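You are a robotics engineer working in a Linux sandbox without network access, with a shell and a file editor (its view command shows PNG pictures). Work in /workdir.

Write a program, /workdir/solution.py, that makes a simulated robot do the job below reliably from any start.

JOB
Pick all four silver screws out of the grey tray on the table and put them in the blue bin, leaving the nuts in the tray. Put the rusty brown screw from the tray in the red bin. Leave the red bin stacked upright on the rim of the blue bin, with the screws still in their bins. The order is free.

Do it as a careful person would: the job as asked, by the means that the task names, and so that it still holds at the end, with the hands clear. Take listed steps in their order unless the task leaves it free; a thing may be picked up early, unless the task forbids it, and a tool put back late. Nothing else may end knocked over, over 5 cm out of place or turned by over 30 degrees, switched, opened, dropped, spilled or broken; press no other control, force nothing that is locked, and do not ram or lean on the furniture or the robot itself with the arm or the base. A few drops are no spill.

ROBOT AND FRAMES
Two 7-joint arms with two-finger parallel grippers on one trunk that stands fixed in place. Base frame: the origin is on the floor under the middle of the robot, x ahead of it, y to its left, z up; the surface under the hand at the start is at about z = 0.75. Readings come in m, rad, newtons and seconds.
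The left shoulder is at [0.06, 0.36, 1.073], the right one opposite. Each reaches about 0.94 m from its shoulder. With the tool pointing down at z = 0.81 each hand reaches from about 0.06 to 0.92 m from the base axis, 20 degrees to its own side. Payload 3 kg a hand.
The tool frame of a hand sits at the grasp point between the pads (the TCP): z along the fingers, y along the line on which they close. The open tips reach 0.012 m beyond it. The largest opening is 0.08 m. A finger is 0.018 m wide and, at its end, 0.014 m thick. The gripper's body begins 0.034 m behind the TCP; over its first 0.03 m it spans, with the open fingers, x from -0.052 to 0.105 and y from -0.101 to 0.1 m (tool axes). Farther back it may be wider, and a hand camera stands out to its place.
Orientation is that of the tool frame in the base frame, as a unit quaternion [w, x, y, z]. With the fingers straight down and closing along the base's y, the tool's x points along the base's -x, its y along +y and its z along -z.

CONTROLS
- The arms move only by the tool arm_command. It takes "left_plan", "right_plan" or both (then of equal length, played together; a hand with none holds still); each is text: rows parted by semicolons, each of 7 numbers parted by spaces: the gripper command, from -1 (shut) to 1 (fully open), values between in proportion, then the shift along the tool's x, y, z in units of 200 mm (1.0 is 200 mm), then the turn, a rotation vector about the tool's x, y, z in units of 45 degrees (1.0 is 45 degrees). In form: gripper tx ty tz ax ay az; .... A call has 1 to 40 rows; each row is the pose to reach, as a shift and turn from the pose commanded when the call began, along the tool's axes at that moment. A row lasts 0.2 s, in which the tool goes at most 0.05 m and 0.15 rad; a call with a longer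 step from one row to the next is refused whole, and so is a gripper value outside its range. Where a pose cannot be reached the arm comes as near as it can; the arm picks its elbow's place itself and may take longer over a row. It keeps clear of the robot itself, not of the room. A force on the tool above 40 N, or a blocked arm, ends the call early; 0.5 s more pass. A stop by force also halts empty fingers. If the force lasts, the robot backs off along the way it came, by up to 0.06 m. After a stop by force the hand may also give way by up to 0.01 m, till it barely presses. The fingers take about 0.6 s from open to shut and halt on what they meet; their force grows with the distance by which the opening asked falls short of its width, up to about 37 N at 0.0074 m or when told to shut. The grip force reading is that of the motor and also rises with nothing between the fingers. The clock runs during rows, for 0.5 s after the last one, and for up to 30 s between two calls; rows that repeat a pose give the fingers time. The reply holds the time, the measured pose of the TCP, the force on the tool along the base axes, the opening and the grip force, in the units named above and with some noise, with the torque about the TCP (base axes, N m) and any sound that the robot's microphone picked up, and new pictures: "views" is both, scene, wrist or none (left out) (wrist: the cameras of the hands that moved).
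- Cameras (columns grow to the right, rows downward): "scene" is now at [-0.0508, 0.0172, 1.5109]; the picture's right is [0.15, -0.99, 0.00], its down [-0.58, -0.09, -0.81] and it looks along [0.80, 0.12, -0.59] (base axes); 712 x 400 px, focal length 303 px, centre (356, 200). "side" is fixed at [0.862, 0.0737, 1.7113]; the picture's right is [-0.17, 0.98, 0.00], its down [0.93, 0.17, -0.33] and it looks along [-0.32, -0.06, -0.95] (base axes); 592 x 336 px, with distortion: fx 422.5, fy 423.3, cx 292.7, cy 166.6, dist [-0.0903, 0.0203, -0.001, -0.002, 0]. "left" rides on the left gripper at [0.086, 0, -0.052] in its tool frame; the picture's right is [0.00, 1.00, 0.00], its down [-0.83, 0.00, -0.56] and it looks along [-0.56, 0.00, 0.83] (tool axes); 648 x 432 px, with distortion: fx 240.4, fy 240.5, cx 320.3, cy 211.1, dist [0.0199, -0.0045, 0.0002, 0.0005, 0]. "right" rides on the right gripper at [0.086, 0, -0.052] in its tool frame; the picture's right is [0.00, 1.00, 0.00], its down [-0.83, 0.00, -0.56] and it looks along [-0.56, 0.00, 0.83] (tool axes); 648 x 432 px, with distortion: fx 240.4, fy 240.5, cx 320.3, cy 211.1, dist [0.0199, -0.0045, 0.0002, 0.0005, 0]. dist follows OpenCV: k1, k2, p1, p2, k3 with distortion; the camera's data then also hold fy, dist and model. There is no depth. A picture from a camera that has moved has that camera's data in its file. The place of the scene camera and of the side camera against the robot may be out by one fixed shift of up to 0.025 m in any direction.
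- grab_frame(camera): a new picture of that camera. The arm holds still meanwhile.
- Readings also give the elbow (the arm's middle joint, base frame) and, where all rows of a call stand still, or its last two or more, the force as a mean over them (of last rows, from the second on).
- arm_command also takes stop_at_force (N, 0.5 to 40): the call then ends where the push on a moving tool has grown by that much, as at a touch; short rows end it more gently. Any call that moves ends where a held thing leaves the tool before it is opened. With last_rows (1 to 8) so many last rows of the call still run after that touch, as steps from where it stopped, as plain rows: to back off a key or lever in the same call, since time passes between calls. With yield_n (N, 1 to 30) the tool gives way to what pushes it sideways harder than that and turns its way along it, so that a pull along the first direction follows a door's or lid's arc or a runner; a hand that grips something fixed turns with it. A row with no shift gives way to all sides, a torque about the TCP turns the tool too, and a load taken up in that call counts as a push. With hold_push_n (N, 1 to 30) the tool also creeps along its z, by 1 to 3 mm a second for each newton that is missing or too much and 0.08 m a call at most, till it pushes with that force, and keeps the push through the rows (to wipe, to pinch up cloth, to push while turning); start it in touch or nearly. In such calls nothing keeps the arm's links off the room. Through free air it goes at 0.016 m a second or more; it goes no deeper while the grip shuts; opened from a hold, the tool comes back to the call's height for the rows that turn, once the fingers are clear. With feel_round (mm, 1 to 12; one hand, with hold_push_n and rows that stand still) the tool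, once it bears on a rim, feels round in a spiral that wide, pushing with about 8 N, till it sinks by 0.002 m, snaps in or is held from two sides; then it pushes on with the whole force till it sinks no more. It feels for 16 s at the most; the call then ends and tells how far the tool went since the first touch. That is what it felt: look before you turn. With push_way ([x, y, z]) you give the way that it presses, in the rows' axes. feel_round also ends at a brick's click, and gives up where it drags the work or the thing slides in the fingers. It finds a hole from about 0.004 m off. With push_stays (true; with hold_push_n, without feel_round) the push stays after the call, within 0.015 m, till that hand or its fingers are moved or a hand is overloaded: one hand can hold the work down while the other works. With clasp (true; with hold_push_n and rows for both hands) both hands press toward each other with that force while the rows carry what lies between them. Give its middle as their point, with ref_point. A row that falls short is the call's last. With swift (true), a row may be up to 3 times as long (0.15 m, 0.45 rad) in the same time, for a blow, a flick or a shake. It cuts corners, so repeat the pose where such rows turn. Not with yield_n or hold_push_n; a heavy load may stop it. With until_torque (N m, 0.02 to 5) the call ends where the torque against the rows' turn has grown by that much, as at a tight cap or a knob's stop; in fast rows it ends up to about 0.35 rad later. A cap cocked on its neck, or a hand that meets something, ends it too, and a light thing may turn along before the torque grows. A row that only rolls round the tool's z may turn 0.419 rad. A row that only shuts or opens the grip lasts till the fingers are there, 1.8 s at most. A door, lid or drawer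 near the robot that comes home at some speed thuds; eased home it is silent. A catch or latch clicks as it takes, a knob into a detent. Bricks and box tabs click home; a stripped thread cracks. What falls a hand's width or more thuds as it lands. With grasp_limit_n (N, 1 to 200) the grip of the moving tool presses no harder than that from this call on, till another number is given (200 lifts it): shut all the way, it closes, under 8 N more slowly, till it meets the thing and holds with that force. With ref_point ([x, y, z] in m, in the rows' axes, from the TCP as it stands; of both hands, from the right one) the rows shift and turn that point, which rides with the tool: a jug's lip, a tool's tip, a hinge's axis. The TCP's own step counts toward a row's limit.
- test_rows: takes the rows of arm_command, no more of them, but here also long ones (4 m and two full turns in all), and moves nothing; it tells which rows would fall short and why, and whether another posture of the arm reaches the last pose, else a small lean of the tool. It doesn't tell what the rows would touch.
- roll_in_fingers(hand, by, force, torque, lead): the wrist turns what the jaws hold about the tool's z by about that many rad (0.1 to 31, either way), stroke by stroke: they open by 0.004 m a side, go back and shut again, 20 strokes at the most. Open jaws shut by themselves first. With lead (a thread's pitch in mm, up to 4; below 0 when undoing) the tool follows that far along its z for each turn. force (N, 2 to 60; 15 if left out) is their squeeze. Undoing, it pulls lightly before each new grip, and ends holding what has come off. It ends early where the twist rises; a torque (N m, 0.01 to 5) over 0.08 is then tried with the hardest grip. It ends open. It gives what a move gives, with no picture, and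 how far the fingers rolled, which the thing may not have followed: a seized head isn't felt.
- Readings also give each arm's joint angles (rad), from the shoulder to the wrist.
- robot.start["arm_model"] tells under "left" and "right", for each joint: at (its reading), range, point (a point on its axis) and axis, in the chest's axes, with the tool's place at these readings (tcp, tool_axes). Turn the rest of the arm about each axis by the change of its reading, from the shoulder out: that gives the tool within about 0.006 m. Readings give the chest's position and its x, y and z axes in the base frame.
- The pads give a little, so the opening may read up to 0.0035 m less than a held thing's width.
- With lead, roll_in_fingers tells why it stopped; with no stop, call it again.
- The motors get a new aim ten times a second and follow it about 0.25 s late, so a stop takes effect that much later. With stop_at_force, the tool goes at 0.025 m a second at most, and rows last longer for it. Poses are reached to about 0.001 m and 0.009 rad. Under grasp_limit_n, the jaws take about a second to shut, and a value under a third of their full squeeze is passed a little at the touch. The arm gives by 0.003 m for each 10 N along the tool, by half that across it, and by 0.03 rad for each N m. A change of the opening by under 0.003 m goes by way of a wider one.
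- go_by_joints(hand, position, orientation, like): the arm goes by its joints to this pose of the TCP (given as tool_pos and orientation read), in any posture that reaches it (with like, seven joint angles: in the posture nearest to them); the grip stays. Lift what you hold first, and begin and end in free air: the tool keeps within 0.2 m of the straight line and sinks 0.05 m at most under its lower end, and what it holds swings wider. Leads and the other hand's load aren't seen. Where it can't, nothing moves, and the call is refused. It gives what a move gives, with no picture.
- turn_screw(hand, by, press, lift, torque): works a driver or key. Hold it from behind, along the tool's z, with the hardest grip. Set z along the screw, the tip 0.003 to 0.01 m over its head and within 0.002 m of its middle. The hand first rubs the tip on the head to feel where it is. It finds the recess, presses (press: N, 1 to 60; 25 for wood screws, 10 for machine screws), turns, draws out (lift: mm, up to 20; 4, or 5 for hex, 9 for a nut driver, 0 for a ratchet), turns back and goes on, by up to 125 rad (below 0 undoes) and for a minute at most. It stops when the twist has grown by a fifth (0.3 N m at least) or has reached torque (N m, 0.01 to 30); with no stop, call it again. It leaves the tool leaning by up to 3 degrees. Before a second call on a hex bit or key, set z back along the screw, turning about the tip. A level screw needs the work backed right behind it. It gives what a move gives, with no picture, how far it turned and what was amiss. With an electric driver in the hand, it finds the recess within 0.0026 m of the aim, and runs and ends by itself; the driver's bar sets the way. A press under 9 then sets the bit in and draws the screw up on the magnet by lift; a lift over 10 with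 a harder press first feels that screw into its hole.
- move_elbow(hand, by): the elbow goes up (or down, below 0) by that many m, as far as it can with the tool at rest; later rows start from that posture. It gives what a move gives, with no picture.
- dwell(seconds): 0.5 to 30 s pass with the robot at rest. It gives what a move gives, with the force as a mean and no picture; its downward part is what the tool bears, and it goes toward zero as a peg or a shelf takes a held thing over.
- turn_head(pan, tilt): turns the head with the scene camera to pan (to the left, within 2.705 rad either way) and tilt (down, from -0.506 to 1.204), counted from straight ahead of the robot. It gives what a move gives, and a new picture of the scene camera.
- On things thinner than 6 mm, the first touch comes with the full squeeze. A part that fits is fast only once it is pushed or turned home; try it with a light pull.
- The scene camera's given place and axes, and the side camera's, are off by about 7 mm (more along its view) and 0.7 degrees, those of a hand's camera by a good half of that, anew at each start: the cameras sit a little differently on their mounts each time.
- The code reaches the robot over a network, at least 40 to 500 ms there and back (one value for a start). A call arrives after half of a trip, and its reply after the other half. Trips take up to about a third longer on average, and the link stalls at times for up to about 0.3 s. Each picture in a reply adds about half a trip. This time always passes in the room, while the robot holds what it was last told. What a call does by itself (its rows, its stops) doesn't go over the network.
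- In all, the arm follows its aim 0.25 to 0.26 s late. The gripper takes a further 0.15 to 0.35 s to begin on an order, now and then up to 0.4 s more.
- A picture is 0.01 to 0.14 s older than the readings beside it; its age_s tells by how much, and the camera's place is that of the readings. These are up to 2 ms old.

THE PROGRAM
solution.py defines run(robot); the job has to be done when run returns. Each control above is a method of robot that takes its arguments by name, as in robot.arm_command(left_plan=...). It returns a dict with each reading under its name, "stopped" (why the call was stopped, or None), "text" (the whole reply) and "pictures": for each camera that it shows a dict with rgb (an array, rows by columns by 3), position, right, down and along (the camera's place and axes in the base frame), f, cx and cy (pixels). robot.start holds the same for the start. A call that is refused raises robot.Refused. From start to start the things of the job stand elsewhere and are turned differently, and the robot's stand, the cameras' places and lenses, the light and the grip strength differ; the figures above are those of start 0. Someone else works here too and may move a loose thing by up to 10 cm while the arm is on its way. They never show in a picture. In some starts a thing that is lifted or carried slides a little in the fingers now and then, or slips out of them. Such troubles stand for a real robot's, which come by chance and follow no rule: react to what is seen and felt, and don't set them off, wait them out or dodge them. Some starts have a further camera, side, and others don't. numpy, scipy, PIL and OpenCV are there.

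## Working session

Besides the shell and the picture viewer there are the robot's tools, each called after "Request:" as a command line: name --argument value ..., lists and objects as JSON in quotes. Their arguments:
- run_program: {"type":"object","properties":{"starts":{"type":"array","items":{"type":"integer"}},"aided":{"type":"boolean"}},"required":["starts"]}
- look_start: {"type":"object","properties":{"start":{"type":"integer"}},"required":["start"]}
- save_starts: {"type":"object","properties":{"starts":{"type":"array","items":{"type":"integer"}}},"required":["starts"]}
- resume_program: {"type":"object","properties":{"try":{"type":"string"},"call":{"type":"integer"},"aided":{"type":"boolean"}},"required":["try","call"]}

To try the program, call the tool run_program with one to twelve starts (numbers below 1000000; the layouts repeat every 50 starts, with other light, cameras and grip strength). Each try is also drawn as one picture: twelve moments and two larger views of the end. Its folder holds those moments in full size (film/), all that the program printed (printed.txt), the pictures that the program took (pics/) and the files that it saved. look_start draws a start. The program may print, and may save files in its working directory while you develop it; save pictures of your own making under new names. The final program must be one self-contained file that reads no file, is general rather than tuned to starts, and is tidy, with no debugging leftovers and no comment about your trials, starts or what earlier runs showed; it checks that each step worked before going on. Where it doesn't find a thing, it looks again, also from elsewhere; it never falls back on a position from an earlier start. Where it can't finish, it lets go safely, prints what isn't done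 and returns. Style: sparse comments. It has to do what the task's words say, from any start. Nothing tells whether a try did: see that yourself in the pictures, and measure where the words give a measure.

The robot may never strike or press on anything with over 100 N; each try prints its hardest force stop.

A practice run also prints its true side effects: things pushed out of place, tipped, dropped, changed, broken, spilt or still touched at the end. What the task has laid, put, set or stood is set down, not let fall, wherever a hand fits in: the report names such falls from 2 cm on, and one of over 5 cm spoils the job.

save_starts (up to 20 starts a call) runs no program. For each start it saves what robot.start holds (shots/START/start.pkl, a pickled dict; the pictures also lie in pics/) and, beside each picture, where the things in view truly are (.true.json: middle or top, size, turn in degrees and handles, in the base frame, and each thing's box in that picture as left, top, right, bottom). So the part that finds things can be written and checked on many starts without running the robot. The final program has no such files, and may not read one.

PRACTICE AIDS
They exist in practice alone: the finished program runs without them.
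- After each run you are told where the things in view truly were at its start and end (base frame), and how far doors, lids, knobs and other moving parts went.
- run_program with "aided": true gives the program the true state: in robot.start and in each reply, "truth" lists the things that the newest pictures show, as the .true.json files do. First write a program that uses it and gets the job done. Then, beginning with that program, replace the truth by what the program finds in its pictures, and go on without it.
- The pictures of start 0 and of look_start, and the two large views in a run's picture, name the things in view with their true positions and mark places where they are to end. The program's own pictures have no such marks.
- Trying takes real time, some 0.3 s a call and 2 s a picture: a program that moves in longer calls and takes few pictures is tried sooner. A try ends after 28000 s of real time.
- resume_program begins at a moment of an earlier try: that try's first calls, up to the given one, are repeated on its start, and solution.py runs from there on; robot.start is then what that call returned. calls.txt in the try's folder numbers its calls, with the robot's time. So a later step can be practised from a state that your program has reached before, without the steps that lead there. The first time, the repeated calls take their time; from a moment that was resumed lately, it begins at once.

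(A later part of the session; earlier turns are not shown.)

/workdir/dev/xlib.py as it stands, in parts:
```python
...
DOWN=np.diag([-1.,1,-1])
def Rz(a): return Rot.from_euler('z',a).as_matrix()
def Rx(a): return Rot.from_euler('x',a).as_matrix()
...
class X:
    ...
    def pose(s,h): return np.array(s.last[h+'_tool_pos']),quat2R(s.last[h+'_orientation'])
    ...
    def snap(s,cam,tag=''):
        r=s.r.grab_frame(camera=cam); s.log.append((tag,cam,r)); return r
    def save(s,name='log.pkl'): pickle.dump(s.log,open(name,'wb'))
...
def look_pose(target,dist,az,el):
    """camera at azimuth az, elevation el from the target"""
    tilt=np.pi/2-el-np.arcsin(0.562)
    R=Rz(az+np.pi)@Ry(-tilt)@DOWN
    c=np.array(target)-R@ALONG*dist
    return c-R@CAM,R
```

View /workdir/v/a.png

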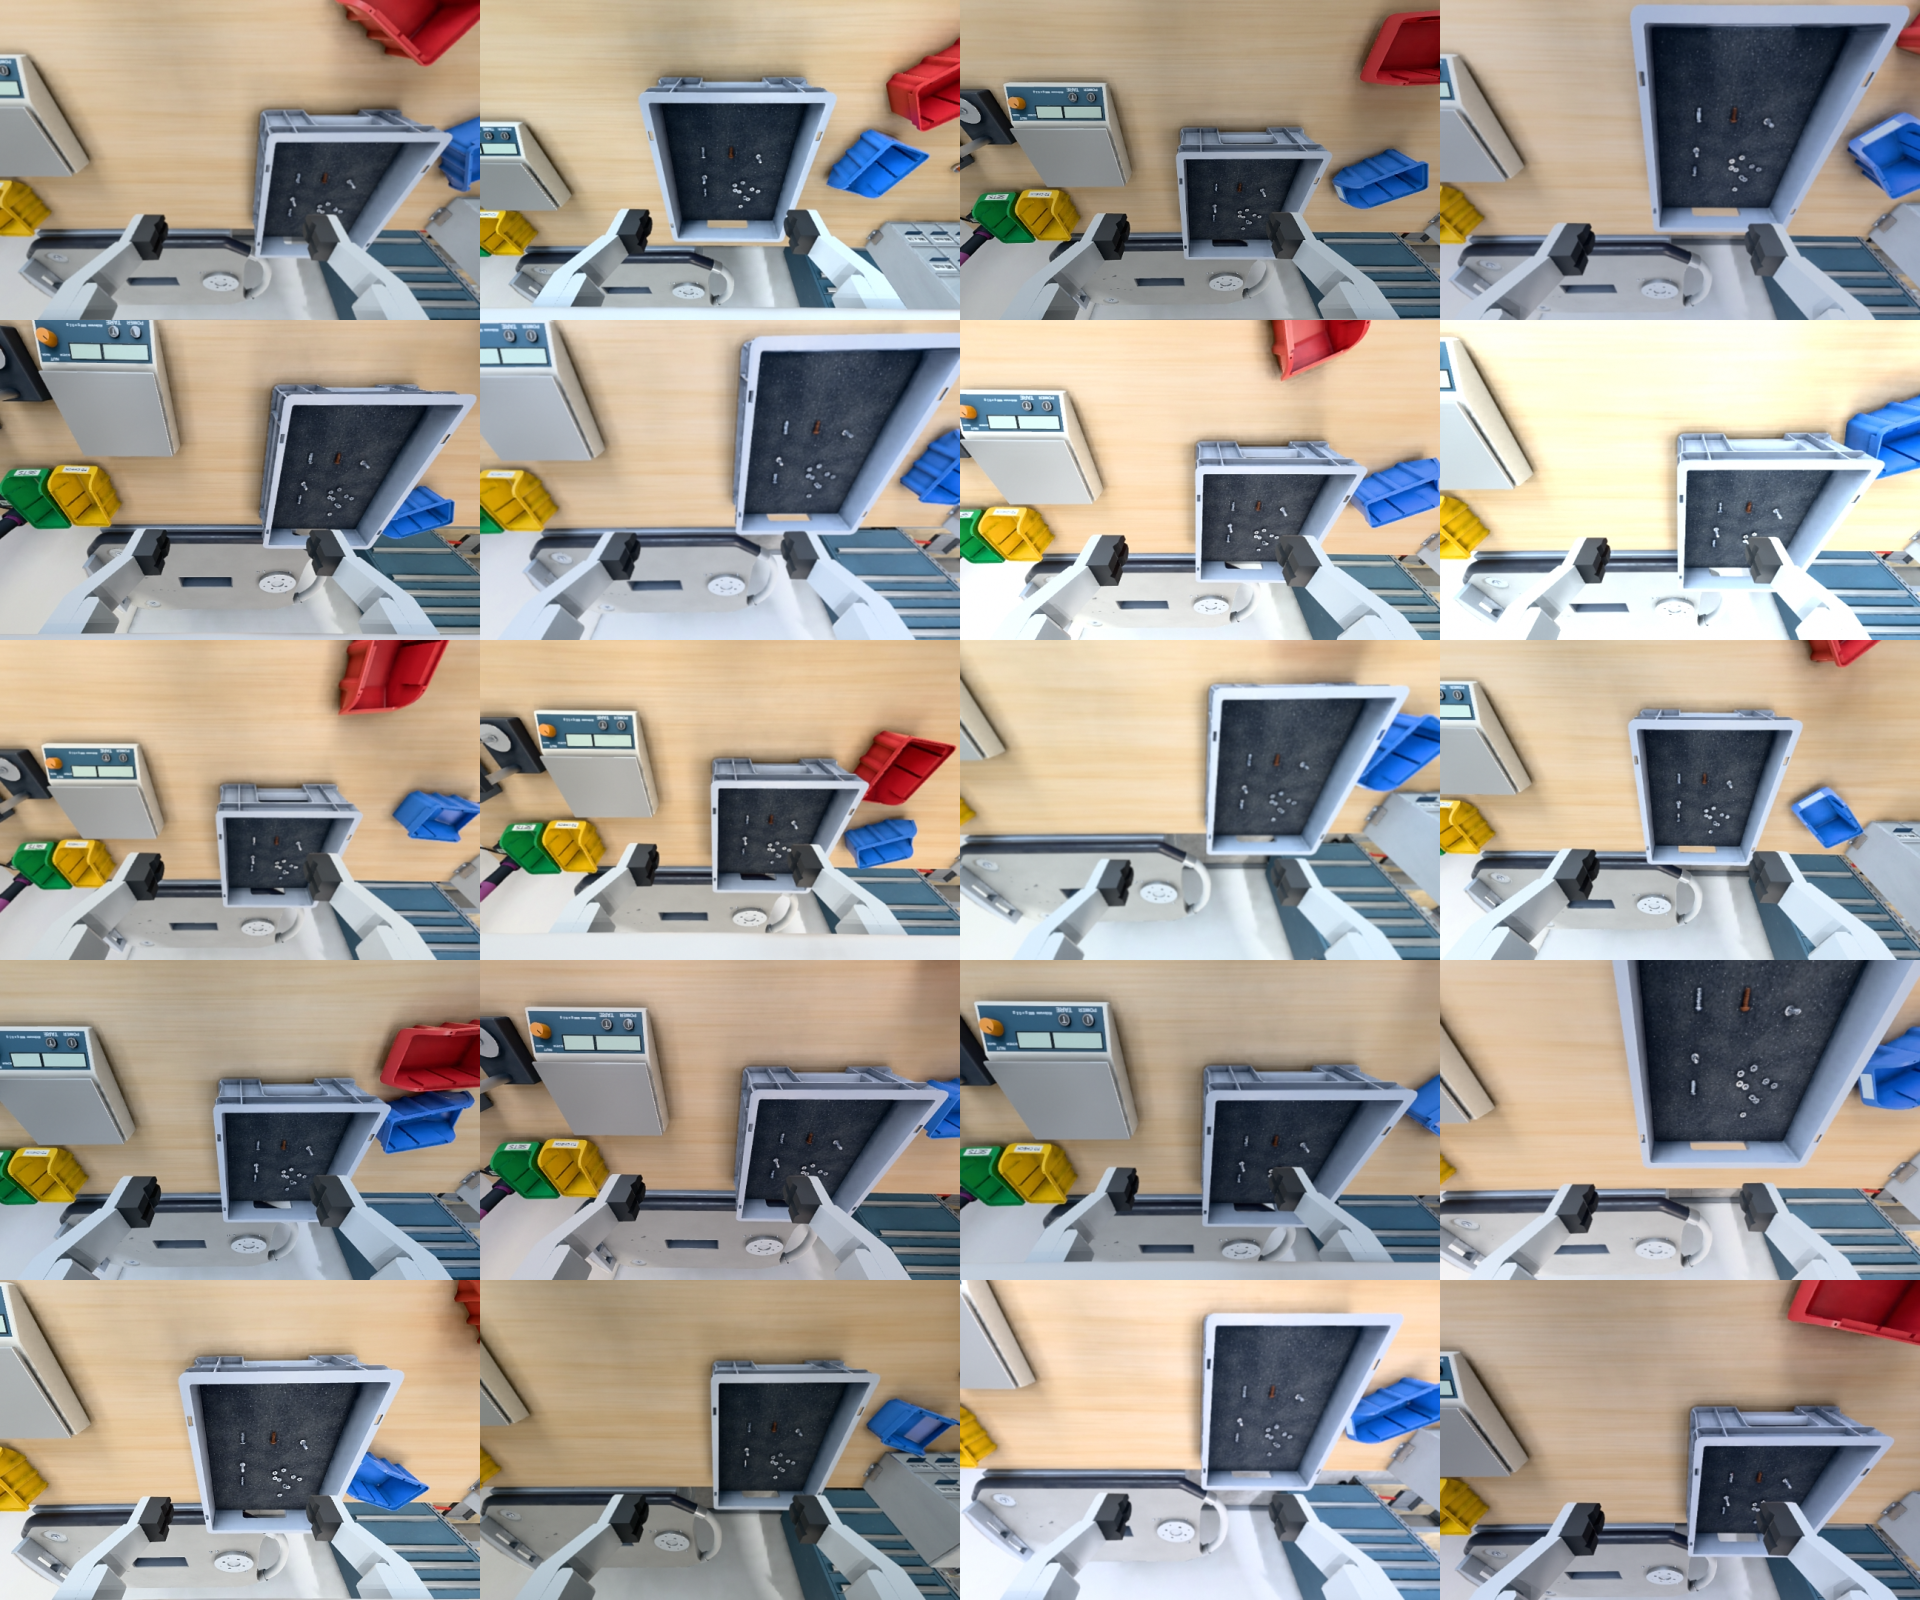

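```bash
cd /workdir; cat >> dev/xlib.py <<'E'
class Y(X):
    """tracks the commanded pose"""
    def __init__(s,robot):
        X.__init__(s,robot); s.cmd={h:s.pose(h) for h in ('left','right')}
    def goto(s,h,p,R=None,grip=None,step=0.04,hold=0,quiet=False,**kw):
        if grip is not None: s.grip[h]=grip/.04-1
        p0,R0=s.cmd[h]; p=np.array(p0 if p is None else p,float); R=R0 if R is None else R
        d=R0.T@(p-p0); w=Rot.from_matrix(R0.T@R).as_rotvec()
        n=max(1,int(np.ceil(max(np.linalg.norm(d)/step,np.linalg.norm(w)/0.13))))
        rows=[[s.grip[h],*(d*k/n/0.2),*(w*k/n/(np.pi/4))] for k in list(range(1,n+1))+[n]*hold]
        txt=';'.join(' '.join('%.5f'%v for v in r) for r in rows)
        s.last=r=s.r.arm_command(**{h+'_plan':txt},**kw)
        p1,R1=s.pose(h); s.cmd[h]=(p,R) if not r['stopped'] else (p1,R1)
        o=''
        if h in r.get('pictures',{}):
            c=r['pictures'][h]; Rc=np.stack([c['right'],c['down'],c['along']],1)
            o=f"cam {np.round(R.T@(c['position']-p)*1000,1)} {np.round(R.T@Rc[:,0],4)} {np.round(R.T@Rc[:,2],4)}"; s.log.append(('mv',h,r))
        if not quiet: print(h,np.round(p,4),'err',np.round((p1-p)*1000,1),np.round(Rot.from_matrix(R.T@R1).as_rotvec(),4),(r['stopped'] or '')[:70],'t',r['time_s'],'F',r[h+'_wrist_force'],r[h+'_torque'],'open',r[h+'_opening'],r[h+'_gripper_force'],r.get('sound',''),o)
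        return r
E
cat dev/xlib.py > solution.py; cat >> solution.py <<'E'
def run(robot):
    x=Y(robot); h='left'
    x.goto('right',[.45,-.45,1.1],DOWN)
    for p in ([.5,.2,1],[.5,.2,1],[.5,.2,1],[.501,.2,1],[.502,.2,1],[.503,.2,1],[.502,.2,1],[.501,.2,1],[.7,.1,1],[.5,.2,1],[.4,.3,.95],[.5,.2,1]):
        x.goto(h,p,DOWN,views='wrist')
    c=x.snap(h)['pictures'][h]; print(DOWN.T@(c['position']-[.5,.2,1]),DOWN.T@c['right'],DOWN.T@c['along'])
    x.goto(h,[.5,.2,1],DOWN,hold=4,views='wrist')
    print(robot.test_rows(left_plan='1 0 0 .1 0 0 0;1 0 0 .2 0 0 0'))
    def show(name):
        r=x.snap(h,name); print('   ',[(t['name'][:5],t['centre'],t['tilt'],t['yaw']) for t in r['truth'] if 'screw' in t['name'] or t['name'].endswith('bin')])
    def deposit(u):
        p,R=x.cmd[h]
        x.goto(h,[p[0],p[1],.92]); show('lifted')
        x.goto(h,[.472-u,.333,.92],DOWN); x.goto(h,[.472-u,.333,.794]); show('at bin')
        r=x.goto(h,None,grip=.025,hold=3); print(r['text'][-300:]); show('released'); x.goto(h,[.472-u,.333,.92])
    # standing
    x.goto(h,[.506,.01,.9],DOWN,grip=.025); show('hover'); x.goto(h,[.506,.01,.84]); show('at'); x.goto(h,None,grip=0,hold=2); deposit(-.04)
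    # lying, rolled
    R=Rx(np.radians(-7))@DOWN
    t=np.array([.490,-.11,.814])
    p=t-R@[0,0,.012]
    x.goto(h,p+[0,0,.07],R,grip=.016); x.goto(h,p+[0,0,.02]); show('pre')
    x.goto(h,p+[0,0,-.003],stop_at_force=2.5); show('at'); x.goto(h,None,grip=0,hold=2); deposit(0)
    t=np.array([.614+.003,-.11,.814]); p=t-R@[0,0,.012]
    x.goto(h,p+[0,0,.07],R,grip=.02); x.goto(h,p+[0,0,.02]); show('pre')
    x.goto(h,p+[0,0,-.003],stop_at_force=2.5); show('at'); x.goto(h,None,grip=0,hold=2,grasp_limit_n=15); deposit(0.03)
    # red bin
    def frame(c,yaw): return np.array([c[0],c[1],.75]),Rz(np.radians(yaw-90))
    oR,RR=frame([.235,.038],-174); oB,RB=frame([.4721,.3326],-89.15)
    g=np.array([-.012,.043,.058]); G=Rz(np.pi)@DOWN
    print('yaw', RR@G)
    x.goto(h,[.4,.15,.95],Rz(np.radians(-84))@DOWN,grip=.035)
    x.goto(h,oR+RR@g+[0,0,.08],RR@G); show('hover bin'); x.goto(h,oR+RR@g,stop_at_force=4); show('at bin')
    x.goto(h,None,grip=0,hold=3,grasp_limit_n=200); show('closed')
    x.goto(h,oR+RR@g+[0,0,.02]); show('lift'); x.goto(h,oR+RR@g+[0,0,.13],hold=3); show('lift')
    x.goto(h,oB+RB@g+[0,0,.13],RB@G); show('over')
    x.goto(h,oB+RB@g+[0.001,0,.085],RB@G); show('over')
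    x.goto(h,oB+RB@g+[0.001,0,.06],RB@G,stop_at_force=3); show('down')
    x.goto(h,None,grip=.03,hold=3); show('open')
    x.goto(h,oB+RB@g+[0,0,.2],RB@G); show('up')
    x.save()
E
```

```text
(no output)
```

Request:
run_program --starts '[9]' --aided true

```text
start 9: the program ran to its end; ended at 115 s after 78 calls; force stops 0; side effects: button head screw was let fall 3 cm into its place; picture: runs/005_start9/film.png
truly, at the start (base frame, m): button head screw middle [0.506, 0.01, 0.826], turned -90.0 degrees; blue parts bin middle [0.472, 0.333, 0.787], turned -89.0 degrees; button head screw middle [0.494, -0.11, 0.819], turned -90.0 degrees; button head screw middle [0.566, -0.11, 0.826], turned -90.0 degrees; button head screw middle [0.614, -0.11, 0.819], turned -90.0 degrees; rusty screw middle [0.494, -0.05, 0.819], turned -90.0 degrees; red parts bin middle [0.235, 0.038, 0.787], turned -174.0 degrees; blue bin's stacking rim top [0.473, 0.333, 0.819], turned -89.0 degrees; hex nut middle [0.591, -0.037, 0.817], turned -71.0 degrees; hex nut middle [0.582, -0.018, 0.817], turned -105.0 degrees; hex nut middle [0.608, -0.035, 0.817], turned -48.0 degrees; grey tray middle [0.556, -0.05, 0.809], turned -90.0 degrees; hex nut middle [0.613, -0.024, 0.817], turned -85.0 degrees; foam insert middle [0.556, -0.05, 0.784], turned -90.0 degrees; hex nut middle [0.604, 0.007, 0.817], turned -62.0 degrees; hex nut middle [0.633, -0.009, 0.82], turned -139.0 degrees
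truly, at the end (base frame, m): blue parts bin middle [0.472, 0.322, 0.787], turned -89.0 degrees; button head screw middle [0.566, -0.11, 0.826], turned -90.0 degrees; rusty screw middle [0.494, -0.051, 0.819], turned -90.0 degrees; red parts bin middle [0.464, 0.325, 0.853], turned -90.0 degrees; blue bin's stacking rim top [0.473, 0.322, 0.819], turned -89.0 degrees; scale power key middle [0.472, -0.549, 0.784], slid to -0.0 (shut 0.0, open 0.002); scale tare key middle [0.472, -0.585, 0.784], slid to -0.0 (shut 0.0, open 0.002); hex nut middle [0.611, 0.022, 0.817], turned -39.0 degrees; hex nut middle [0.604, 0.006, 0.817], turned -62.0 degrees; hex nut middle [0.582, -0.019, 0.817], turned -105.0 degrees; pick-up magnet middle [0.58, 0.56, 0.783], turned -90.0 degrees; hex nut middle [0.64, -0.001, 0.817], turned -53.0 degrees; hex nut middle [0.633, -0.01, 0.82], turned -140.0 degrees; counting scale middle [0.57, -0.62, 0.782], turned -90.0 degrees; hex nut middle [0.613, -0.025, 0.817], turned -85.0 degrees; scale part dial middle [0.481, -0.692, 0.793], turned to -45.0 degrees (shut -45.0, open 45.0)
truly, parts that move: scale power key slides from 0 (shut) to 2 (open) mm: -0 at the start, -0 to -0 on the way, -0 at the end; scale tare key slides from 0 (shut) to 2 (open) mm: -0 at the start, -0 to -0 on the way, -0 at the end; scale part dial turns from -45 (shut) to 45 (open) degrees: -45 at the start, -45 to -45 on the way, -45 at the end
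-90.0), ('butto', [0.458, 0.342, 0.761], 77, 110.0), ('rusty', [0.494, -0.051, 0.819], 98, -90.0), ('red p', [0.235, 0.038, 0.918], 0, -174.0)]
left [0.4847 0.2898 0.938 ] err [-1.6 -0.6 -0.8] [ 0.008   0.0041 -0.0012]  t 104.9 F [-0.2, -0.9, -1.6] [-0.03, -0.03, 0.04] open 0.0082 25.0  
    [('butto', [0.513, 0.333, 0.765], 0, -89.0), ('blue ', [0.472, 0.333, 0.787], 0, -89.0), ('butto', [0.466, 0.332, 0.758], 98, -85.0), ('butto', [0.566, -0.11, 0.826], 0, -90.0), ('butto', [0.458, 0.342, 0.761], 77, 110.0), ('rusty', [0.494, -0.051, 0.819], 98, -90.0), ('red p', [0.472, 0.333, 0.915], 1, -89.0)]
left [0.4857 0.2898 0.893 ] err [-0.2  1.  -0.7] [0.006  0.     0.0008]  t 107.4 F [-0.2, 0.1, -0.6] [-0.02, -0.02, 0.0] open 0.0082 25.1  
    [('butto', [0.513, 0.333, 0.765], 0, -89.0), ('blue ', [0.472, 0.333, 0.787], 0, -89.0), ('butto', [0.466, 0.332, 0.758], 98, -85.0), ('butto', [0.566, -0.11, 0.826], 0, -90.0), ('butto', [0.458, 0.342, 0.761], 77, 110.0), ('rusty', [0.494, -0.051, 0.819], 98, -90.0), ('red p', [0.474, 0.334, 0.871], 0, -89.0)]
left [0.4857 0.2898 0.868 ] err [-0.   0.8 15.7] [0.006  0.     0.0008] stopped in row 1 (left hand): the force on the tool changed by as much t 109.5 F [-1.4, -0.6, -0.9] [-0.03, -0.03, -0.01] open 0.0082 25.1  
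    [('butto', [0.513, 0.333, 0.765], 0, -89.0), ('blue ', [0.472, 0.333, 0.787], 0, -89.0), ('butto', [0.466, 0.333, 0.757], 97, -85.0), ('butto', [0.566, -0.11, 0.826], 0, -90.0), ('butto', [0.459, 0.343, 0.76], 77, 72.0), ('rusty', [0.494, -0.051, 0.819], 98, -90.0), ('red p', [0.474, 0.334, 0.863], 0, -89.0)]
left [0.4857 0.2906 0.8837] err [0.2 0.  0.1] [-0.002 -0.    -0.   ]  t 112.0 F [-0.5, 0.3, -0.5] [0.02, 0.02, 0.01] open 0.0301 0.0  
    [('butto', [0.518, 0.313, 0.757], 98, 172.0), ('blue ', [0.473, 0.324, 0.787], 0, -89.0), ('butto', [0.467, 0.321, 0.757], 97, -83.0), ('butto', [0.566, -0.11, 0.826], 0, -90.0), ('butto', [0.462, 0.338, 0.757], 97, 42.0), ('rusty', [0.494, -0.051, 0.819], 98, -90.0), ('red p', [0.475, 0.324, 0.859], 2, -89.0)]
left [0.4847 0.2898 1.008 ] err [-0.7 -1.2  0. ] [-0.004  -0.002   0.0008]  t 114.1 F [0.7, 0.9, -1.5] [-0.01, 0.0, 0.02] open 0.0301 0.1  
    [('butto', [0.517, 0.31, 0.757], 98, 172.0), ('blue ', [0.472, 0.322, 0.787], 0, -89.0), ('butto', [0.466, 0.319, 0.757], 97, -83.0), ('butto', [0.566, -0.11, 0.826], 0, -90.0), ('butto', [0.462, 0.336, 0.757], 97, 42.0), ('rusty', [0.494, -0.051, 0.819], 98, -90.0), ('red p', [0.464, 0.325, 0.853], 34, -90.0)]
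```

```bash
cd /workdir; cat runs/005_start9/printed.txt | cut -c1-420
```

```text
right [ 0.45 -0.45  1.1 ] err [-0.7 -0.3  0. ] [-0.004  0.     0.   ]  t 2.3 F [-0.2, -0.8, -0.2] [-0.02, 0.05, -0.01] open 0.0801 0.2  
left [0.5 0.2 1. ] err [ 0.2 -0.5  0.7] [-0.004  0.002  0.   ]  t 3.7 F [-0.1, 0.3, 0.2] [-0.07, -0.02, 0.0] open 0.0801 0.1  cam [ 86.3  -1.  -51.9] [-0.001   1.     -0.0023] [-0.5606  0.0014  0.8281]
left [0.5 0.2 1. ] err [ 0.4 -0.3 -0.5] [0. 0. 0.]  t 4.9 F [1.0, -0.4, 0.3] [0.02, -0.01, -0.01] open 0.0801 0.1  cam [ 86.3  -0.7 -50.9] [-1.e-03  1.e+00  7.e-04] [-0.5618 -0.0012  0.8274]
left [0.5 0.2 1. ] err [ 0.4 -0.3 -0.4] [0. 0. 0.]  t 6.1 F [-0.2, 0.4, -0.3] [0.01, -0.02, -0.04] open 0.0801 0.0  cam [ 86.3  -0.7 -51. ] [-1.e-03  1.e+00  7.e-04] [-0.5618 -0.0011  0.8274]
left [0.501 0.2   1.   ] err [ 0.2  0.1 -0.4] [0. 0. 0.]  t 7.3 F [-0.4, 0.2, 0.5] [-0.05, 0.02, 0.0] open 0.0801 0.0  cam [ 86.2  -0.1 -51. ] [-1.3e-03  1.0e+00  2.0e-04] [-0.5614 -0.0009  0.8275]
left [0.502 0.2   1.   ] err [0.1 0.7 0.6] [0. 0. 0.]  t 8.5 F [-0.2, -0.7, 0.1] [-0.02, -0.01, -0.03] open 0.0801 0.0  cam [ 86.6   0.3 -52. ] [-1.3e-03  1.0e+00  6.0e-04] [-0.5612 -0.0012  0.8277]
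left [0.503 0.2   1.   ] err [0.4 0.1 0.5] [0. 0. 0.]  t 9.7 F [-0.1, -0.5, -0.3] [0.0, -0.01, -0.03] open 0.0801 0.0  cam [ 86.1   0.  -51.9] [-1.2e-03  1.0e+00  5.0e-04] [-0.5611 -0.001   0.8278]
left [0.502 0.2   1.   ] err [0.1 0.6 0.5] [0. 0. 0.]  t 10.9 F [0.0, -0.3, -0.6] [-0.01, 0.0, 0.01] open 0.0801 0.1  cam [ 86.4   0.3 -52.1] [-0.0012  1.      0.0011] [-0.5619 -0.0015  0.8272]
left [0.501 0.2   1.   ] err [0.1 0.  0.5] [0. 0. 0.]  t 12.1 F [0.6, 0.1, 0.0] [0.02, 0.0, 0.01] open 0.0801 0.0  cam [ 86.3  -0.2 -51.9] [-1.1e-03  1.0e+00  8.0e-04] [-0.5614 -0.0013  0.8275]
left [0.7 0.1 1. ] err [-0.2  0.8  0.4] [-0.002  0.002  0.   ]  t 14.3 F [0.5, 0.1, 0.4] [-0.03, 0.03, 0.0] open 0.0801 0.0  cam [ 86.5   0.9 -52.2] [-1.4e-03  1.0e+00 -9.0e-04] [-0.5596  0.      0.8288]
left [0.5 0.2 1. ] err [ 0.6 -0.8 -0.3] [0. 0. 0.]  t 17.3 F [0.6, -0.6, 0.4] [0.04, -0.01, -0.03] open 0.0801 0.0  cam [ 86.1  -0.9 -51.2] [-1.1e-03  1.0e+00  5.0e-04] [-0.5617 -0.001   0.8274]
left [0.4  0.3  0.95] err [ 1.6 -0.6  0.5] [ 0.002 -0.002  0.002]  t 19.1 F [-0.2, 0.1, 0.6] [0.03, 0.05, 0.03] open 0.0801 0.1  cam [ 85.3  -0.2 -51.7] [-0.0018  1.      0.0031] [-0.5634 -0.0036  0.8262]
left [0.5 0.2 1. ] err [0.1 0.1 0.8] [0. 0. 0.]  t 21.6 F [0.6, -0.2, -1.0] [0.01, 0.0, -0.01] open 0.0801 0.1  cam [ 86.4   0.  -52.1] [-1.4e-03  1.0e+00  5.0e-04] [-0.5616 -0.0012  0.8274]
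[ 0.0864  0.     -0.0521] [-1.1e-03  1.0e+00  4.0e-04] [-0.5616 -0.001   0.8273]
left [0.5 0.2 1. ] err [0.2 0.2 0.8] [0. 0. 0.]  t 24.1 F [0.2, -1.3, -0.2] [0.02, 0.0, 0.0] open 0.0801 0.0  cam [ 86.3   0.  -52.1] [-1.2e-03  1.0e+00  3.0e-04] [-0.5616 -0.001   0.8274]
{'stopped': None, 'text': 'every row is in reach', 'every row is in reach': '', 'truth': [{'name': 'button head screw', 'centre': [0.506, 0.01, 0.826], 'size': [0.012, 0.012, 0.024], 'yaw': -90.0, 'tilt': 0, 'foot_top_z': [0.814, 0.838]}, {'name': 'blue parts bin', 'centre': [0.472, 0.333, 0.787], 'size': [0.102, 0.17, 0.075], 'yaw': -89.0, 'tilt': 0, 'foot_top_z': [0.75, 0.825]}, {'name': 'button head screw', 'centr
left [0.506 0.01  0.9  ] err [-0.6 -0.4 -0.8] [-0.002  0.004 -0.002]  t 26.6 F [0.4, -0.6, 0.2] [-0.02, 0.03, -0.02] open 0.0254 0.2  
    [('butto', [0.506, 0.01, 0.826], 0, -90.0), ('blue ', [0.472, 0.333, 0.787], 0, -89.0), ('butto', [0.494, -0.11, 0.819], 98, -90.0), ('butto', [0.566, -0.11, 0.826], 0, -90.0), ('butto', [0.614, -0.11, 0.819], 98, -90.0), ('rusty', [0.494, -0.05, 0.819], 98, -90.0), ('red p', [0.235, 0.038, 0.787], 0, -174.0)]
left [0.506 0.01  0.84 ] err [-0.8  0.8 -0.9] [ 0.     0.004 -0.002]  t 28.3 F [0.1, 0.8, -0.6] [0.03, -0.04, 0.0] open 0.0254 0.0  
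    [('butto', [0.506, 0.01, 0.826], 0, -90.0), ('blue ', [0.472, 0.333, 0.787], 0, -89.0), ('butto', [0.494, -0.11, 0.819], 98, -90.0), ('butto', [0.566, -0.11, 0.826], 0, -90.0), ('butto', [0.614, -0.11, 0.819], 98, -90.0), ('rusty', [0.494, -0.05, 0.819], 98, -90.0), ('red p', [0.235, 0.038, 0.787], 0, -174.0)]
left [0.506 0.01  0.84 ] err [-0.9  0.9 -1.1] [ 0.     0.002 -0.002]  t 30.6 F [-0.3, -1.0, 0.3] [-0.03, 0.03, 0.02] open 0.0048 25.1  
left [0.506 0.01  0.92 ] err [ 0.1  0.  -0.7] [ 0.     0.002 -0.002]  t 32.1 F [-0.3, 0.2, 0.3] [-0.04, 0.01, 0.03] open 0.0048 25.4  
    [('butto', [0.507, 0.01, 0.907], 0, -89.0), ('blue ', [0.472, 0.333, 0.787], 0, -89.0), ('butto', [0.494, -0.11, 0.819], 98, -90.0), ('butto', [0.566, -0.11, 0.826], 0, -90.0), ('butto', [0.614, -0.11, 0.819], 98, -90.0), ('rusty', [0.494, -0.05, 0.819], 98, -90.0), ('red p', [0.235, 0.038, 0.787], 0, -174.0)]
left [0.512 0.333 0.92 ] err [0.1 0.3 0.4] [ 0.     0.002 -0.002]  t 35.2 F [0.0, -0.2, -0.2] [0.06, 0.0, 0.01] open 0.0048 25.6  
left [0.512 0.333 0.794] err [ 0.  -0.1  0.1] [ 0.     0.    -0.002]  t 36.8 F [-0.2, -0.8, 0.4] [0.0, -0.02, -0.01] open 0.0048 25.0  
    [('butto', [0.513, 0.333, 0.781], 0, -89.0), ('blue ', [0.472, 0.333, 0.787], 0, -89.0), ('butto', [0.494, -0.11, 0.819], 98, -90.0), ('butto', [0.566, -0.11, 0.826], 0, -90.0), ('butto', [0.614, -0.11, 0.819], 98, -90.0), ('rusty', [0.494, -0.05, 0.819], 98, -90.0), ('red p', [0.235, 0.038, 0.787], 0, -174.0)]
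left [0.512 0.333 0.794] err [0.  0.1 0.1] [ 0.     0.002 -0.002]  t 39.4 F [0.4, -0.3, -0.5] [0.0, -0.01, 0.0] open 0.025 0.0  
int angles: [0.07, -0.496, -0.267, 2.475, -0.138, 1.152, -0.11]
right_elbow: [-0.017, -0.3859, 1.3894]
left joints allow a turn about the tool's z of: [4.538, -2.793]
chest position: [0.0, -0.0001, 1.0731]
chest axes: [[1.0, 0.0, 0.0], [0.0, 1.0, 0.0], [0.0, 0.0, 1.0]]
head pan, tilt: [0.475, 1.025]
    [('butto', [0.513, 0.333, 0.765], 0, -89.0), ('blue ', [0.472, 0.333, 0.787], 0, -89.0), ('butto', [0.494, -0.11, 0.819], 98, -90.0), ('butto', [0.566, -0.11, 0.826], 0, -90.0), ('butto', [0.614, -0.11, 0.819], 98, -90.0), ('rusty', [0.494, -0.05, 0.819], 98, -90.0), ('red p', [0.235, 0.038, 0.787], 0, -174.0)]
left [0.512 0.333 0.92 ] err [-1.  -0.3  0.3] [ 0.     0.002 -0.002]  t 41.5 F [-0.2, 0.1, 0.1] [-0.01, 0.0, 0.01] open 0.025 0.1  
left [ 0.49   -0.1085  0.8959] err [-0.5 -0.2 -0.3] [-0.0021  0.0001  0.002 ]  t 44.9 F [-0.7, -0.1, 0.2] [0.0, -0.03, 0.03] open 0.0163 0.1  
left [ 0.49   -0.1085  0.8459] err [0.2 0.7 0.2] [-0.0001 -0.0019  0.0021]  t 46.3 F [-1.1, 0.4, -0.7] [-0.01, 0.01, -0.03] open 0.0163 0.0  
    [('butto', [0.513, 0.333, 0.765], 0, -89.0), ('blue ', [0.472, 0.333, 0.787], 0, -89.0), ('butto', [0.494, -0.11, 0.819], 98, -90.0), ('butto', [0.566, -0.11, 0.826], 0, -90.0), ('butto', [0.614, -0.11, 0.819], 98, -90.0), ('rusty', [0.494, -0.05, 0.819], 98, -90.0), ('red p', [0.235, 0.038, 0.787], 0, -174.0)]
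left [ 0.49   -0.1085  0.8229] err [ 0.  -0.6  6.2] [-0.0021 -0.0018  0.0041] stopped in row 1 (left hand): the force on the tool changed by as much t 48.8 F [0.1, -0.7, 0.4] [0.01, -0.01, -0.02] open 0.0163 0.0  
    [('butto', [0.513, 0.333, 0.765], 0, -89.0), ('blue ', [0.472, 0.333, 0.787], 0, -89.0), ('butto', [0.494, -0.11, 0.819], 98, -90.0), ('butto', [0.566, -0.11, 0.826], 0, -90.0), ('butto', [0.614, -0.11, 0.819], 98, -90.0), ('rusty', [0.494, -0.05, 0.819], 98, -90.0), ('red p', [0.235, 0.038, 0.787], 0, -174.0)]
left [ 0.49   -0.1091  0.8291] err [0.3 0.3 0. ] [ 0.002  -0.0001 -0.002 ]  t 51.0 F [0.4, 0.1, -1.0] [0.02, -0.01, -0.03] open 0.0044 24.8  
left [ 0.49   -0.1091  0.92  ] err [1.  0.9 0.5] [ 0.      0.0019 -0.0021]  t 52.5 F [-0.6, 0.0, 0.1] [0.03, 0.02, 0.02] open 0.0044 25.1  
    [('butto', [0.513, 0.333, 0.765], 0, -89.0), ('blue ', [0.472, 0.333, 0.787], 0, -89.0), ('butto', [0.495, -0.109, 0.91], 98, -89.0), ('butto', [0.566, -0.11, 0.826], 0, -90.0), ('butto', [0.614, -0.11, 0.819], 98, -90.0), ('rusty', [0.494, -0.051, 0.819], 98, -90.0), ('red p', [0.235, 0.038, 0.787], 0, -174.0)]
left [0.472 0.333 0.92 ] err [-2.6  2.  -1. ] [ 0.006  0.004 -0.002]  t 56.3 F [0.6, 0.1, -0.4] [0.03, -0.04, 0.02] open 0.0044 25.0  
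left [0.472 0.333 0.794] err [-2.6 -0.5 -1. ] [ 0.002  0.002 -0.002]  t 57.9 F [-0.2, 0.4, 0.1] [-0.01, -0.02, 0.01] open 0.0044 25.0  
    [('butto', [0.513, 0.333, 0.765], 0, -89.0), ('blue ', [0.472, 0.333, 0.787], 0, -89.0), ('butto', [0.473, 0.333, 0.783], 98, -89.0), ('butto', [0.566, -0.11, 0.826], 0, -90.0), ('butto', [0.614, -0.11, 0.819], 98, -90.0), ('rusty', [0.494, -0.051, 0.819], 98, -90.0), ('red p', [0.235, 0.038, 0.787], 0, -174.0)]
left [0.472 0.333 0.794] err [-2.5 -0.4 -0.8] [ 0.002  0.002 -0.002]  t 60.4 F [0.0, 0.3, -0.5] [0.01, 0.05, -0.01] open 0.0247 0.0  
int angles: [0.07, -0.496, -0.267, 2.475, -0.138, 1.152, -0.11]
right_elbow: [-0.017, -0.3859, 1.3894]
left joints allow a turn about the tool's z of: [4.538, -2.793]
chest position: [0.0, -0.0001, 1.0731]
chest axes: [[1.0, 0.0, 0.0], [0.0, 1.0, 0.0], [0.0, 0.0, 1.0]]
head pan, tilt: [0.475, 1.025]
    [('butto', [0.513, 0.333, 0.765], 0, -89.0), ('blue ', [0.472, 0.333, 0.787], 0, -89.0), ('butto', [0.466, 0.335, 0.757], 97, -86.0), ('butto', [0.566, -0.11, 0.826], 0, -90.0), ('butto', [0.614, -0.11, 0.819], 98, -90.0), ('rusty', [0.494, -0.051, 0.819], 98, -90.0), ('red p', [0.235, 0.038, 0.787], 0, -174.0)]
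left [0.472 0.333 0.92 ] err [-1.6  0.1 -1.6] [ 0.002  0.    -0.002]  t 62.5 F [1.0, 0.0, -0.1] [-0.01, 0.04, 0.02] open 0.0247 0.0  
left [ 0.617  -0.1085  0.8959] err [ 0.4  0.9 -1.6] [-0.0041  0.0037 -0.0042]  t 65.8 F [-0.5, 0.6, 0.7] [-0.02, 0.01, -0.02] open 0.0195 0.0  
left [ 0.617  -0.1085  0.8459] err [ 0.1  0.4 -1.6] [-0.0001 -0.0002 -0.004 ]  t 67.1 F [-0.6, 0.5, 0.7] [-0.02, -0.03, 0.03] open 0.0195 0.1  
    [('butto', [0.513, 0.333, 0.765], 0, -89.0), ('blue ', [0.472, 0.333, 0.787], 0, -89.0), ('butto', [0.466, 0.335, 0.757], 97, -86.0), ('butto', [0.566, -0.11, 0.826], 0, -90.0), ('butto', [0.614, -0.11, 0.819], 98, -90.0), ('rusty', [0.494, -0.051, 0.819], 98, -90.0), ('red p', [0.235, 0.038, 0.787], 0, -174.0)]
left [ 0.617  -0.1085  0.8229] err [0.9 1.1 6.5] [-0.0021 -0.0002 -0.004 ] stopped in row 1 (left hand): the force on the tool changed by as much t 69.5 F [-0.1, 0.0, 0.1] [0.02, 0.01, -0.01] open 0.0195 0.0  
    [('butto', [0.513, 0.333, 0.765], 0, -89.0), ('blue ', [0.472, 0.333, 0.787], 0, -89.0), ('butto', [0.466, 0.335, 0.757], 97, -86.0), ('butto', [0.566, -0.11, 0.826], 0, -90.0), ('butto', [0.614, -0.11, 0.819], 98, -90.0), ('rusty', [0.494, -0.051, 0.819], 98, -90.0), ('red p', [0.235, 0.038, 0.787], 0, -174.0)]
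left [ 0.6179 -0.1074  0.8294] err [-0.2 -0.1  0.1] [ 0.002  0.    -0.   ]  t 72.0 F [0.9, 0.0, -0.6] [0.02, 0.01, 0.0] open 0.0102 13.5  
left [ 0.6179 -0.1074  0.92  ] err [-1.1  0.7  0.2] [0. 0. 0.]  t 73.4 F [0.8, 0.1, -1.0] [0.0, 0.04, 0.01] open 0.0102 13.4  
    [('butto', [0.513, 0.333, 0.765], 0, -89.0), ('blue ', [0.472, 0.333, 0.787], 0, -89.0), ('butto', [0.466, 0.335, 0.757], 97, -86.0), ('butto', [0.566, -0.11, 0.826], 0, -90.0), ('butto', [0.613, -0.109, 0.91], 98, -84.0), ('rusty', [0.494, -0.051, 0.819], 98, -90.0), ('red p', [0.235, 0.038, 0.787], 0, -174.0)]
left [0.442 0.333 0.92 ] err [-0.7  1.1 -2.4] [0.01  0.002 0.004]  t 77.2 F [0.5, -0.1, -0.8] [0.0, 0.0, 0.01] open 0.0102 13.1  
left [0.442 0.333 0.794] err [-0.8  0.4 -1. ] [0.004 0.002 0.002]  t 78.8 F [-0.5, -0.2, -0.4] [0.02, -0.03, 0.02] open 0.0102 13.1  
    [('butto', [0.513, 0.333, 0.765], 0, -89.0), ('blue ', [0.472, 0.333, 0.787], 0, -89.0), ('butto', [0.466, 0.335, 0.757], 97, -86.0), ('butto', [0.566, -0.11, 0.826], 0, -90.0), ('butto', [0.437, 0.333, 0.782], 98, -84.0), ('rusty', [0.494, -0.051, 0.819], 98, -90.0), ('red p', [0.235, 0.038, 0.787], 0, -174.0)]
left [0.442 0.333 0.794] err [-0.8  0.1 -1. ] [0.004 0.002 0.002]  t 81.4 F [-0.1, -0.6, -0.4] [0.04, -0.02, -0.02] open 0.0255 0.1  
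int angles: [0.07, -0.496, -0.265, 2.475, -0.138, 1.152, -0.11]
right_elbow: [-0.017, -0.3859, 1.3894]
left joints allow a turn about the tool's z of: [4.538, -2.793]
chest position: [0.0, -0.0001, 1.0731]
chest axes: [[1.0, 0.0, 0.0], [0.0, 1.0, 0.0], [0.0, 0.0, 1.0]]
head pan, tilt: [0.475, 1.025]
    [('butto', [0.513, 0.333, 0.765], 0, -89.0), ('blue ', [0.472, 0.333, 0.787], 0, -89.0), ('butto', [0.466, 0.332, 0.758], 98, -85.0), ('butto', [0.566, -0.11, 0.826], 0, -90.0), ('butto', [0.458, 0.342, 0.761], 77, 110.0), ('rusty', [0.494, -0.051, 0.819], 98, -90.0), ('red p', [0.235, 0.038, 0.787], 0, -174.0)]
left [0.442 0.333 0.92 ] err [ 0.  -0.1 -0.6] [ 0.004 -0.002  0.002]  t 83.6 F [1.0, 0.4, 1.0] [0.02, 0.03, 0.0] open 0.0255 0.2  
yaw [[-0.10452846  0.9945219   0.        ]
 [ 0.9945219   0.10452846  0.        ]
 [ 0.          0.         -1.        ]]
left [0.4  0.15 0.95] err [-0.9  0.5  0. ] [0.0028 0.0001 0.0057]  t 86.8 F [0.1, -1.1, -0.2] [0.01, 0.0, 0.0] open 0.0353 0.1  
left [0.1935 0.0216 0.888 ] err [-1.7  0.2  0.9] [ 0.0015 -0.0013  0.0015]  t 89.2 F [0.2, -0.6, 0.7] [0.01, -0.01, 0.02] open 0.0353 0.2  
    [('butto', [0.513, 0.333, 0.765], 0, -89.0), ('blue ', [0.472, 0.333, 0.787], 0, -89.0), ('butto', [0.466, 0.332, 0.758], 98, -85.0), ('butto', [0.566, -0.11, 0.826], 0, -90.0), ('butto', [0.458, 0.342, 0.761], 77, 110.0), ('rusty', [0.494, -0.051, 0.819], 98, -90.0), ('red p', [0.235, 0.038, 0.787], 0, -174.0)]
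left [0.1935 0.0216 0.808 ] err [-1.4  1.1  0.3] [ 0.0043 -0.0012  0.0028]  t 93.7 F [-0.1, -0.2, 0.4] [-0.01, 0.0, -0.01] open 0.0353 0.0  
    [('butto', [0.513, 0.333, 0.765], 0, -89.0), ('blue ', [0.472, 0.333, 0.787], 0, -89.0), ('butto', [0.466, 0.332, 0.758], 98, -85.0), ('butto', [0.566, -0.11, 0.826], 0, -90.0), ('butto', [0.458, 0.342, 0.761], 77, 110.0), ('rusty', [0.494, -0.051, 0.819], 98, -90.0), ('red p', [0.235, 0.038, 0.787], 0, -174.0)]
left [0.1935 0.0216 0.808 ] err [-1.3  1.2  0.3] [ 0.0043 -0.0012  0.0028]  t 96.4 F [0.2, -0.1, -0.1] [0.05, 0.05, -0.01] open 0.0082 24.9  
    [('butto', [0.513, 0.333, 0.765], 0, -89.0), ('blue ', [0.472, 0.333, 0.787], 0, -89.0), ('butto', [0.466, 0.332, 0.758], 98, -85.0), ('butto', [0.566, -0.11, 0.826], 0, -90.0), ('butto', [0.458, 0.342, 0.761], 77, 110.0), ('rusty', [0.494, -0.051, 0.819], 98, -90.0), ('red p', [0.235, 0.038, 0.788], 0, -174.0)]
left [0.1935 0.0216 0.828 ] err [-0.9  1.2  0.4] [ 0.0043 -0.0012  0.0015]  t 97.9 F [-0.1, -0.4, -1.0] [-0.01, 0.04, -0.03] open 0.0082 25.2  
    [('butto', [0.513, 0.333, 0.765], 0, -89.0), ('blue ', [0.472, 0.333, 0.787], 0, -89.0), ('butto', [0.466, 0.332, 0.758], 98, -85.0), ('butto', [0.566, -0.11, 0.826], 0, -90.0), ('butto', [0.458, 0.342, 0.761], 77, 110.0), ('rusty', [0.494, -0.051, 0.819], 98, -90.0), ('red p', [0.234, 0.038, 0.808], 0, -174.0)]
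left [0.1935 0.0216 0.938 ] err [-0.5  1.3  0.9] [ 0.0043 -0.0012  0.0015]  t 100.4 F [-0.3, 0.7, -0.9] [0.03, 0.02, -0.03] open 0.0082 24.7  
    [('butto', [0.513, 0.333, 0.765], 0, -89.0), ('blue ', [0.472, 0.333, 0.787], 0, -89.0), ('butto', [0.466, 0.332, 0.758], 98, -85.0), ('butto', [0.566, -0.11, 0.826], 0, -90.0), ('butto', [0.458, 0.342, 0.761], 77, 110.0), ('rusty', [0.494, -0.051, 0.819], 98, -90.0), ('red p', [0.235, 0.038, 0.918], 0, -174.0)]
left [0.4847 0.2898 0.938 ] err [-1.6 -0.6 -0.8] [ 0.008   0.0041 -0.0012]  t 104.9 F [-0.2, -0.9, -1.6] [-0.03, -0.03, 0.04] open 0.0082 25.0  
    [('butto', [0.513, 0.333, 0.765], 0, -89.0), ('blue ', [0.472, 0.333, 0.787], 0, -89.0), ('butto', [0.466, 0.332, 0.758], 98, -85.0), ('butto', [0.566, -0.11, 0.826], 0, -90.0), ('butto', [0.458, 0.342, 0.761], 77, 110.0), ('rusty', [0.494, -0.051, 0.819], 98, -90.0), ('red p', [0.472, 0.333, 0.915], 1, -89.0)]
left [0.4857 0.2898 0.893 ] err [-0.2  1.  -0.7] [0.006  0.     0.0008]  t 107.4 F [-0.2, 0.1, -0.6] [-0.02, -0.02, 0.0] open 0.0082 25.1  
    [('butto', [0.513, 0.333, 0.765], 0, -89.0), ('blue ', [0.472, 0.333, 0.787], 0, -89.0), ('butto', [0.466, 0.332, 0.758], 98, -85.0), ('butto', [0.566, -0.11, 0.826], 0, -90.0), ('butto', [0.458, 0.342, 0.761], 77, 110.0), ('rusty', [0.494, -0.051, 0.819], 98, -90.0), ('red p', [0.474, 0.334, 0.871], 0, -89.0)]
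left [0.4857 0.2898 0.868 ] err [-0.   0.8 15.7] [0.006  0.     0.0008] stopped in row 1 (left hand): the force on the tool changed by as much t 109.5 F [-1.4, -0.6, -0.9] [-0.03, -0.03, -0.01] open 0.0082 25.1  
    [('butto', [0.513, 0.333, 0.765], 0, -89.0), ('blue ', [0.472, 0.333, 0.787], 0, -89.0), ('butto', [0.466, 0.333, 0.757], 97, -85.0), ('butto', [0.566, -0.11, 0.826], 0, -90.0), ('butto', [0.459, 0.343, 0.76], 77, 72.0), ('rusty', [0.494, -0.051, 0.819], 98, -90.0), ('red p', [0.474, 0.334, 0.863], 0, -89.0)]
left [0.4857 0.2906 0.8837] err [0.2 0.  0.1] [-0.002 -0.    -0.   ]  t 112.0 F [-0.5, 0.3, -0.5] [0.02, 0.02, 0.01] open 0.0301 0.0  
    [('butto', [0.518, 0.313, 0.757], 98, 172.0), ('blue ', [0.473, 0.324, 0.787], 0, -89.0), ('butto', [0.467, 0.321, 0.757], 97, -83.0), ('butto', [0.566, -0.11, 0.826], 0, -90.0), ('butto', [0.462, 0.338, 0.757], 97, 42.0), ('rusty', [0.494, -0.051, 0.819], 98, -90.0), ('red p', [0.475, 0.324, 0.859], 2, -89.0)]
left [0.4847 0.2898 1.008 ] err [-0.7 -1.2  0. ] [-0.004  -0.002   0.0008]  t 114.1 F [0.7, 0.9, -1.5] [-0.01, 0.0, 0.02] open 0.0301 0.1  
    [('butto', [0.517, 0.31, 0.757], 98, 172.0), ('blue ', [0.472, 0.322, 0.787], 0, -89.0), ('butto', [0.466, 0.319, 0.757], 97, -83.0), ('butto', [0.566, -0.11, 0.826], 0, -90.0), ('butto', [0.462, 0.336, 0.757], 97, 42.0), ('rusty', [0.494, -0.051, 0.819], 98, -90.0), ('red p', [0.464, 0.325, 0.853], 34, -90.0)]
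```

```bash
cd /workdir; cat dev/xlib.py > solution.py; cat >> solution.py <<'E'
def run(robot):
    x=Y(robot); h='left'
    x.goto('right',[.45,-.45,1.1],DOWN)
    def show(name,pic=True):
        r=x.snap(h,name); print('   ',[(t['name'][:5],t['centre'],t['tilt'],t['yaw']) for t in r['truth'] if t['name'].endswith('bin')])
    def frame(c,yaw): return np.array([c[0],c[1],.75]),Rz(np.radians(yaw-90))
    oR,RR=frame([.235,.038],-174); oB,RB=frame([.4721,.3326],-89.15)
    g=np.array([-.012,.043,.051]); G=Rz(np.pi)@DOWN
    x.goto(h,[.4,.15,.95],Rz(np.radians(-84))@DOWN,grip=.035)
    for az,el in ((96,75),(30,60),(150,60)):
        p,R=look_pose(oR+[0,0,.06],.22,np.radians(az),np.radians(el)); x.goto(h,p,R); show('red')
    x.goto(h,oR+RR@g+[0,0,.08],RR@G); x.goto(h,oR+RR@g,stop_at_force=4); show('at bin')
    x.goto(h,None,grip=0,hold=3,grasp_limit_n=200); show('closed')
    x.goto(h,oR+RR@g+[0,0,.13],hold=3); show('lift')
    x.goto(h,oB+RB@g+[0,0,.13],RB@G); show('over')
    x.goto(h,oB+RB@g+[0,0,.082],RB@G); show('over')
    for du,dv in [(0,0),(0,.7),(0,-.7),(0,1.4),(0,-1.4),(-1,0),(-2,0),(-3,0),(-4,0),(-5,0),(1,0),(2,0),(3,0),(-2,.7),(-2,-.7),(-2,1.4),(-2,-1.4),(-2,2.1),(-2,-2.1),(-2,0)]:
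        t=oB+RB@(g+[du/1000,dv/1000,.079])
        x.goto(h,t,RB@G,quiet=True)
        pc=x.cmd[h][0]; keep=x.cmd[h]
        r=x.goto(h,pc-[0,0,.014],stop_at_force=2.0,quiet=True,step=.002)
        p,R=x.pose(h); x.cmd[h]=(np.r_[pc[:2],p[2]],keep[1])
        print('TRY',du,dv,'got',np.round((RB.T@(p-oB)-g)*1000,1),np.round(Rot.from_matrix(R@(RB@G).T).as_rotvec()@RB,3),bool(r['stopped']),r[h+'_wrist_force'],r[h+'_torque'])
        if (du,dv) in ((0,0),(-2,0),(3,0)): show('down')
        last=x.cmd[h][0]
        if (du,dv)!=(-2,0) or len(x.log)<13 : x.goto(h,np.r_[last[:2],t[2]],quiet=True)
    x.goto(h,oB+RB@(g+[-.002,0,.067]),stop_at_force=2); show('down')
    x.goto(h,None,grip=.03,hold=3); show('open')
    x.goto(h,oB+RB@g+[0,0,.2],RB@G); show('up')
    for az,el in ((180,75),(90,50),(180,40)):
        p,R=look_pose(oB+[0,0,.1],.22,np.radians(az),np.radians(el)); x.goto(h,p,R); show('stack')
    x.save()
E
```

```text
(no output)
```

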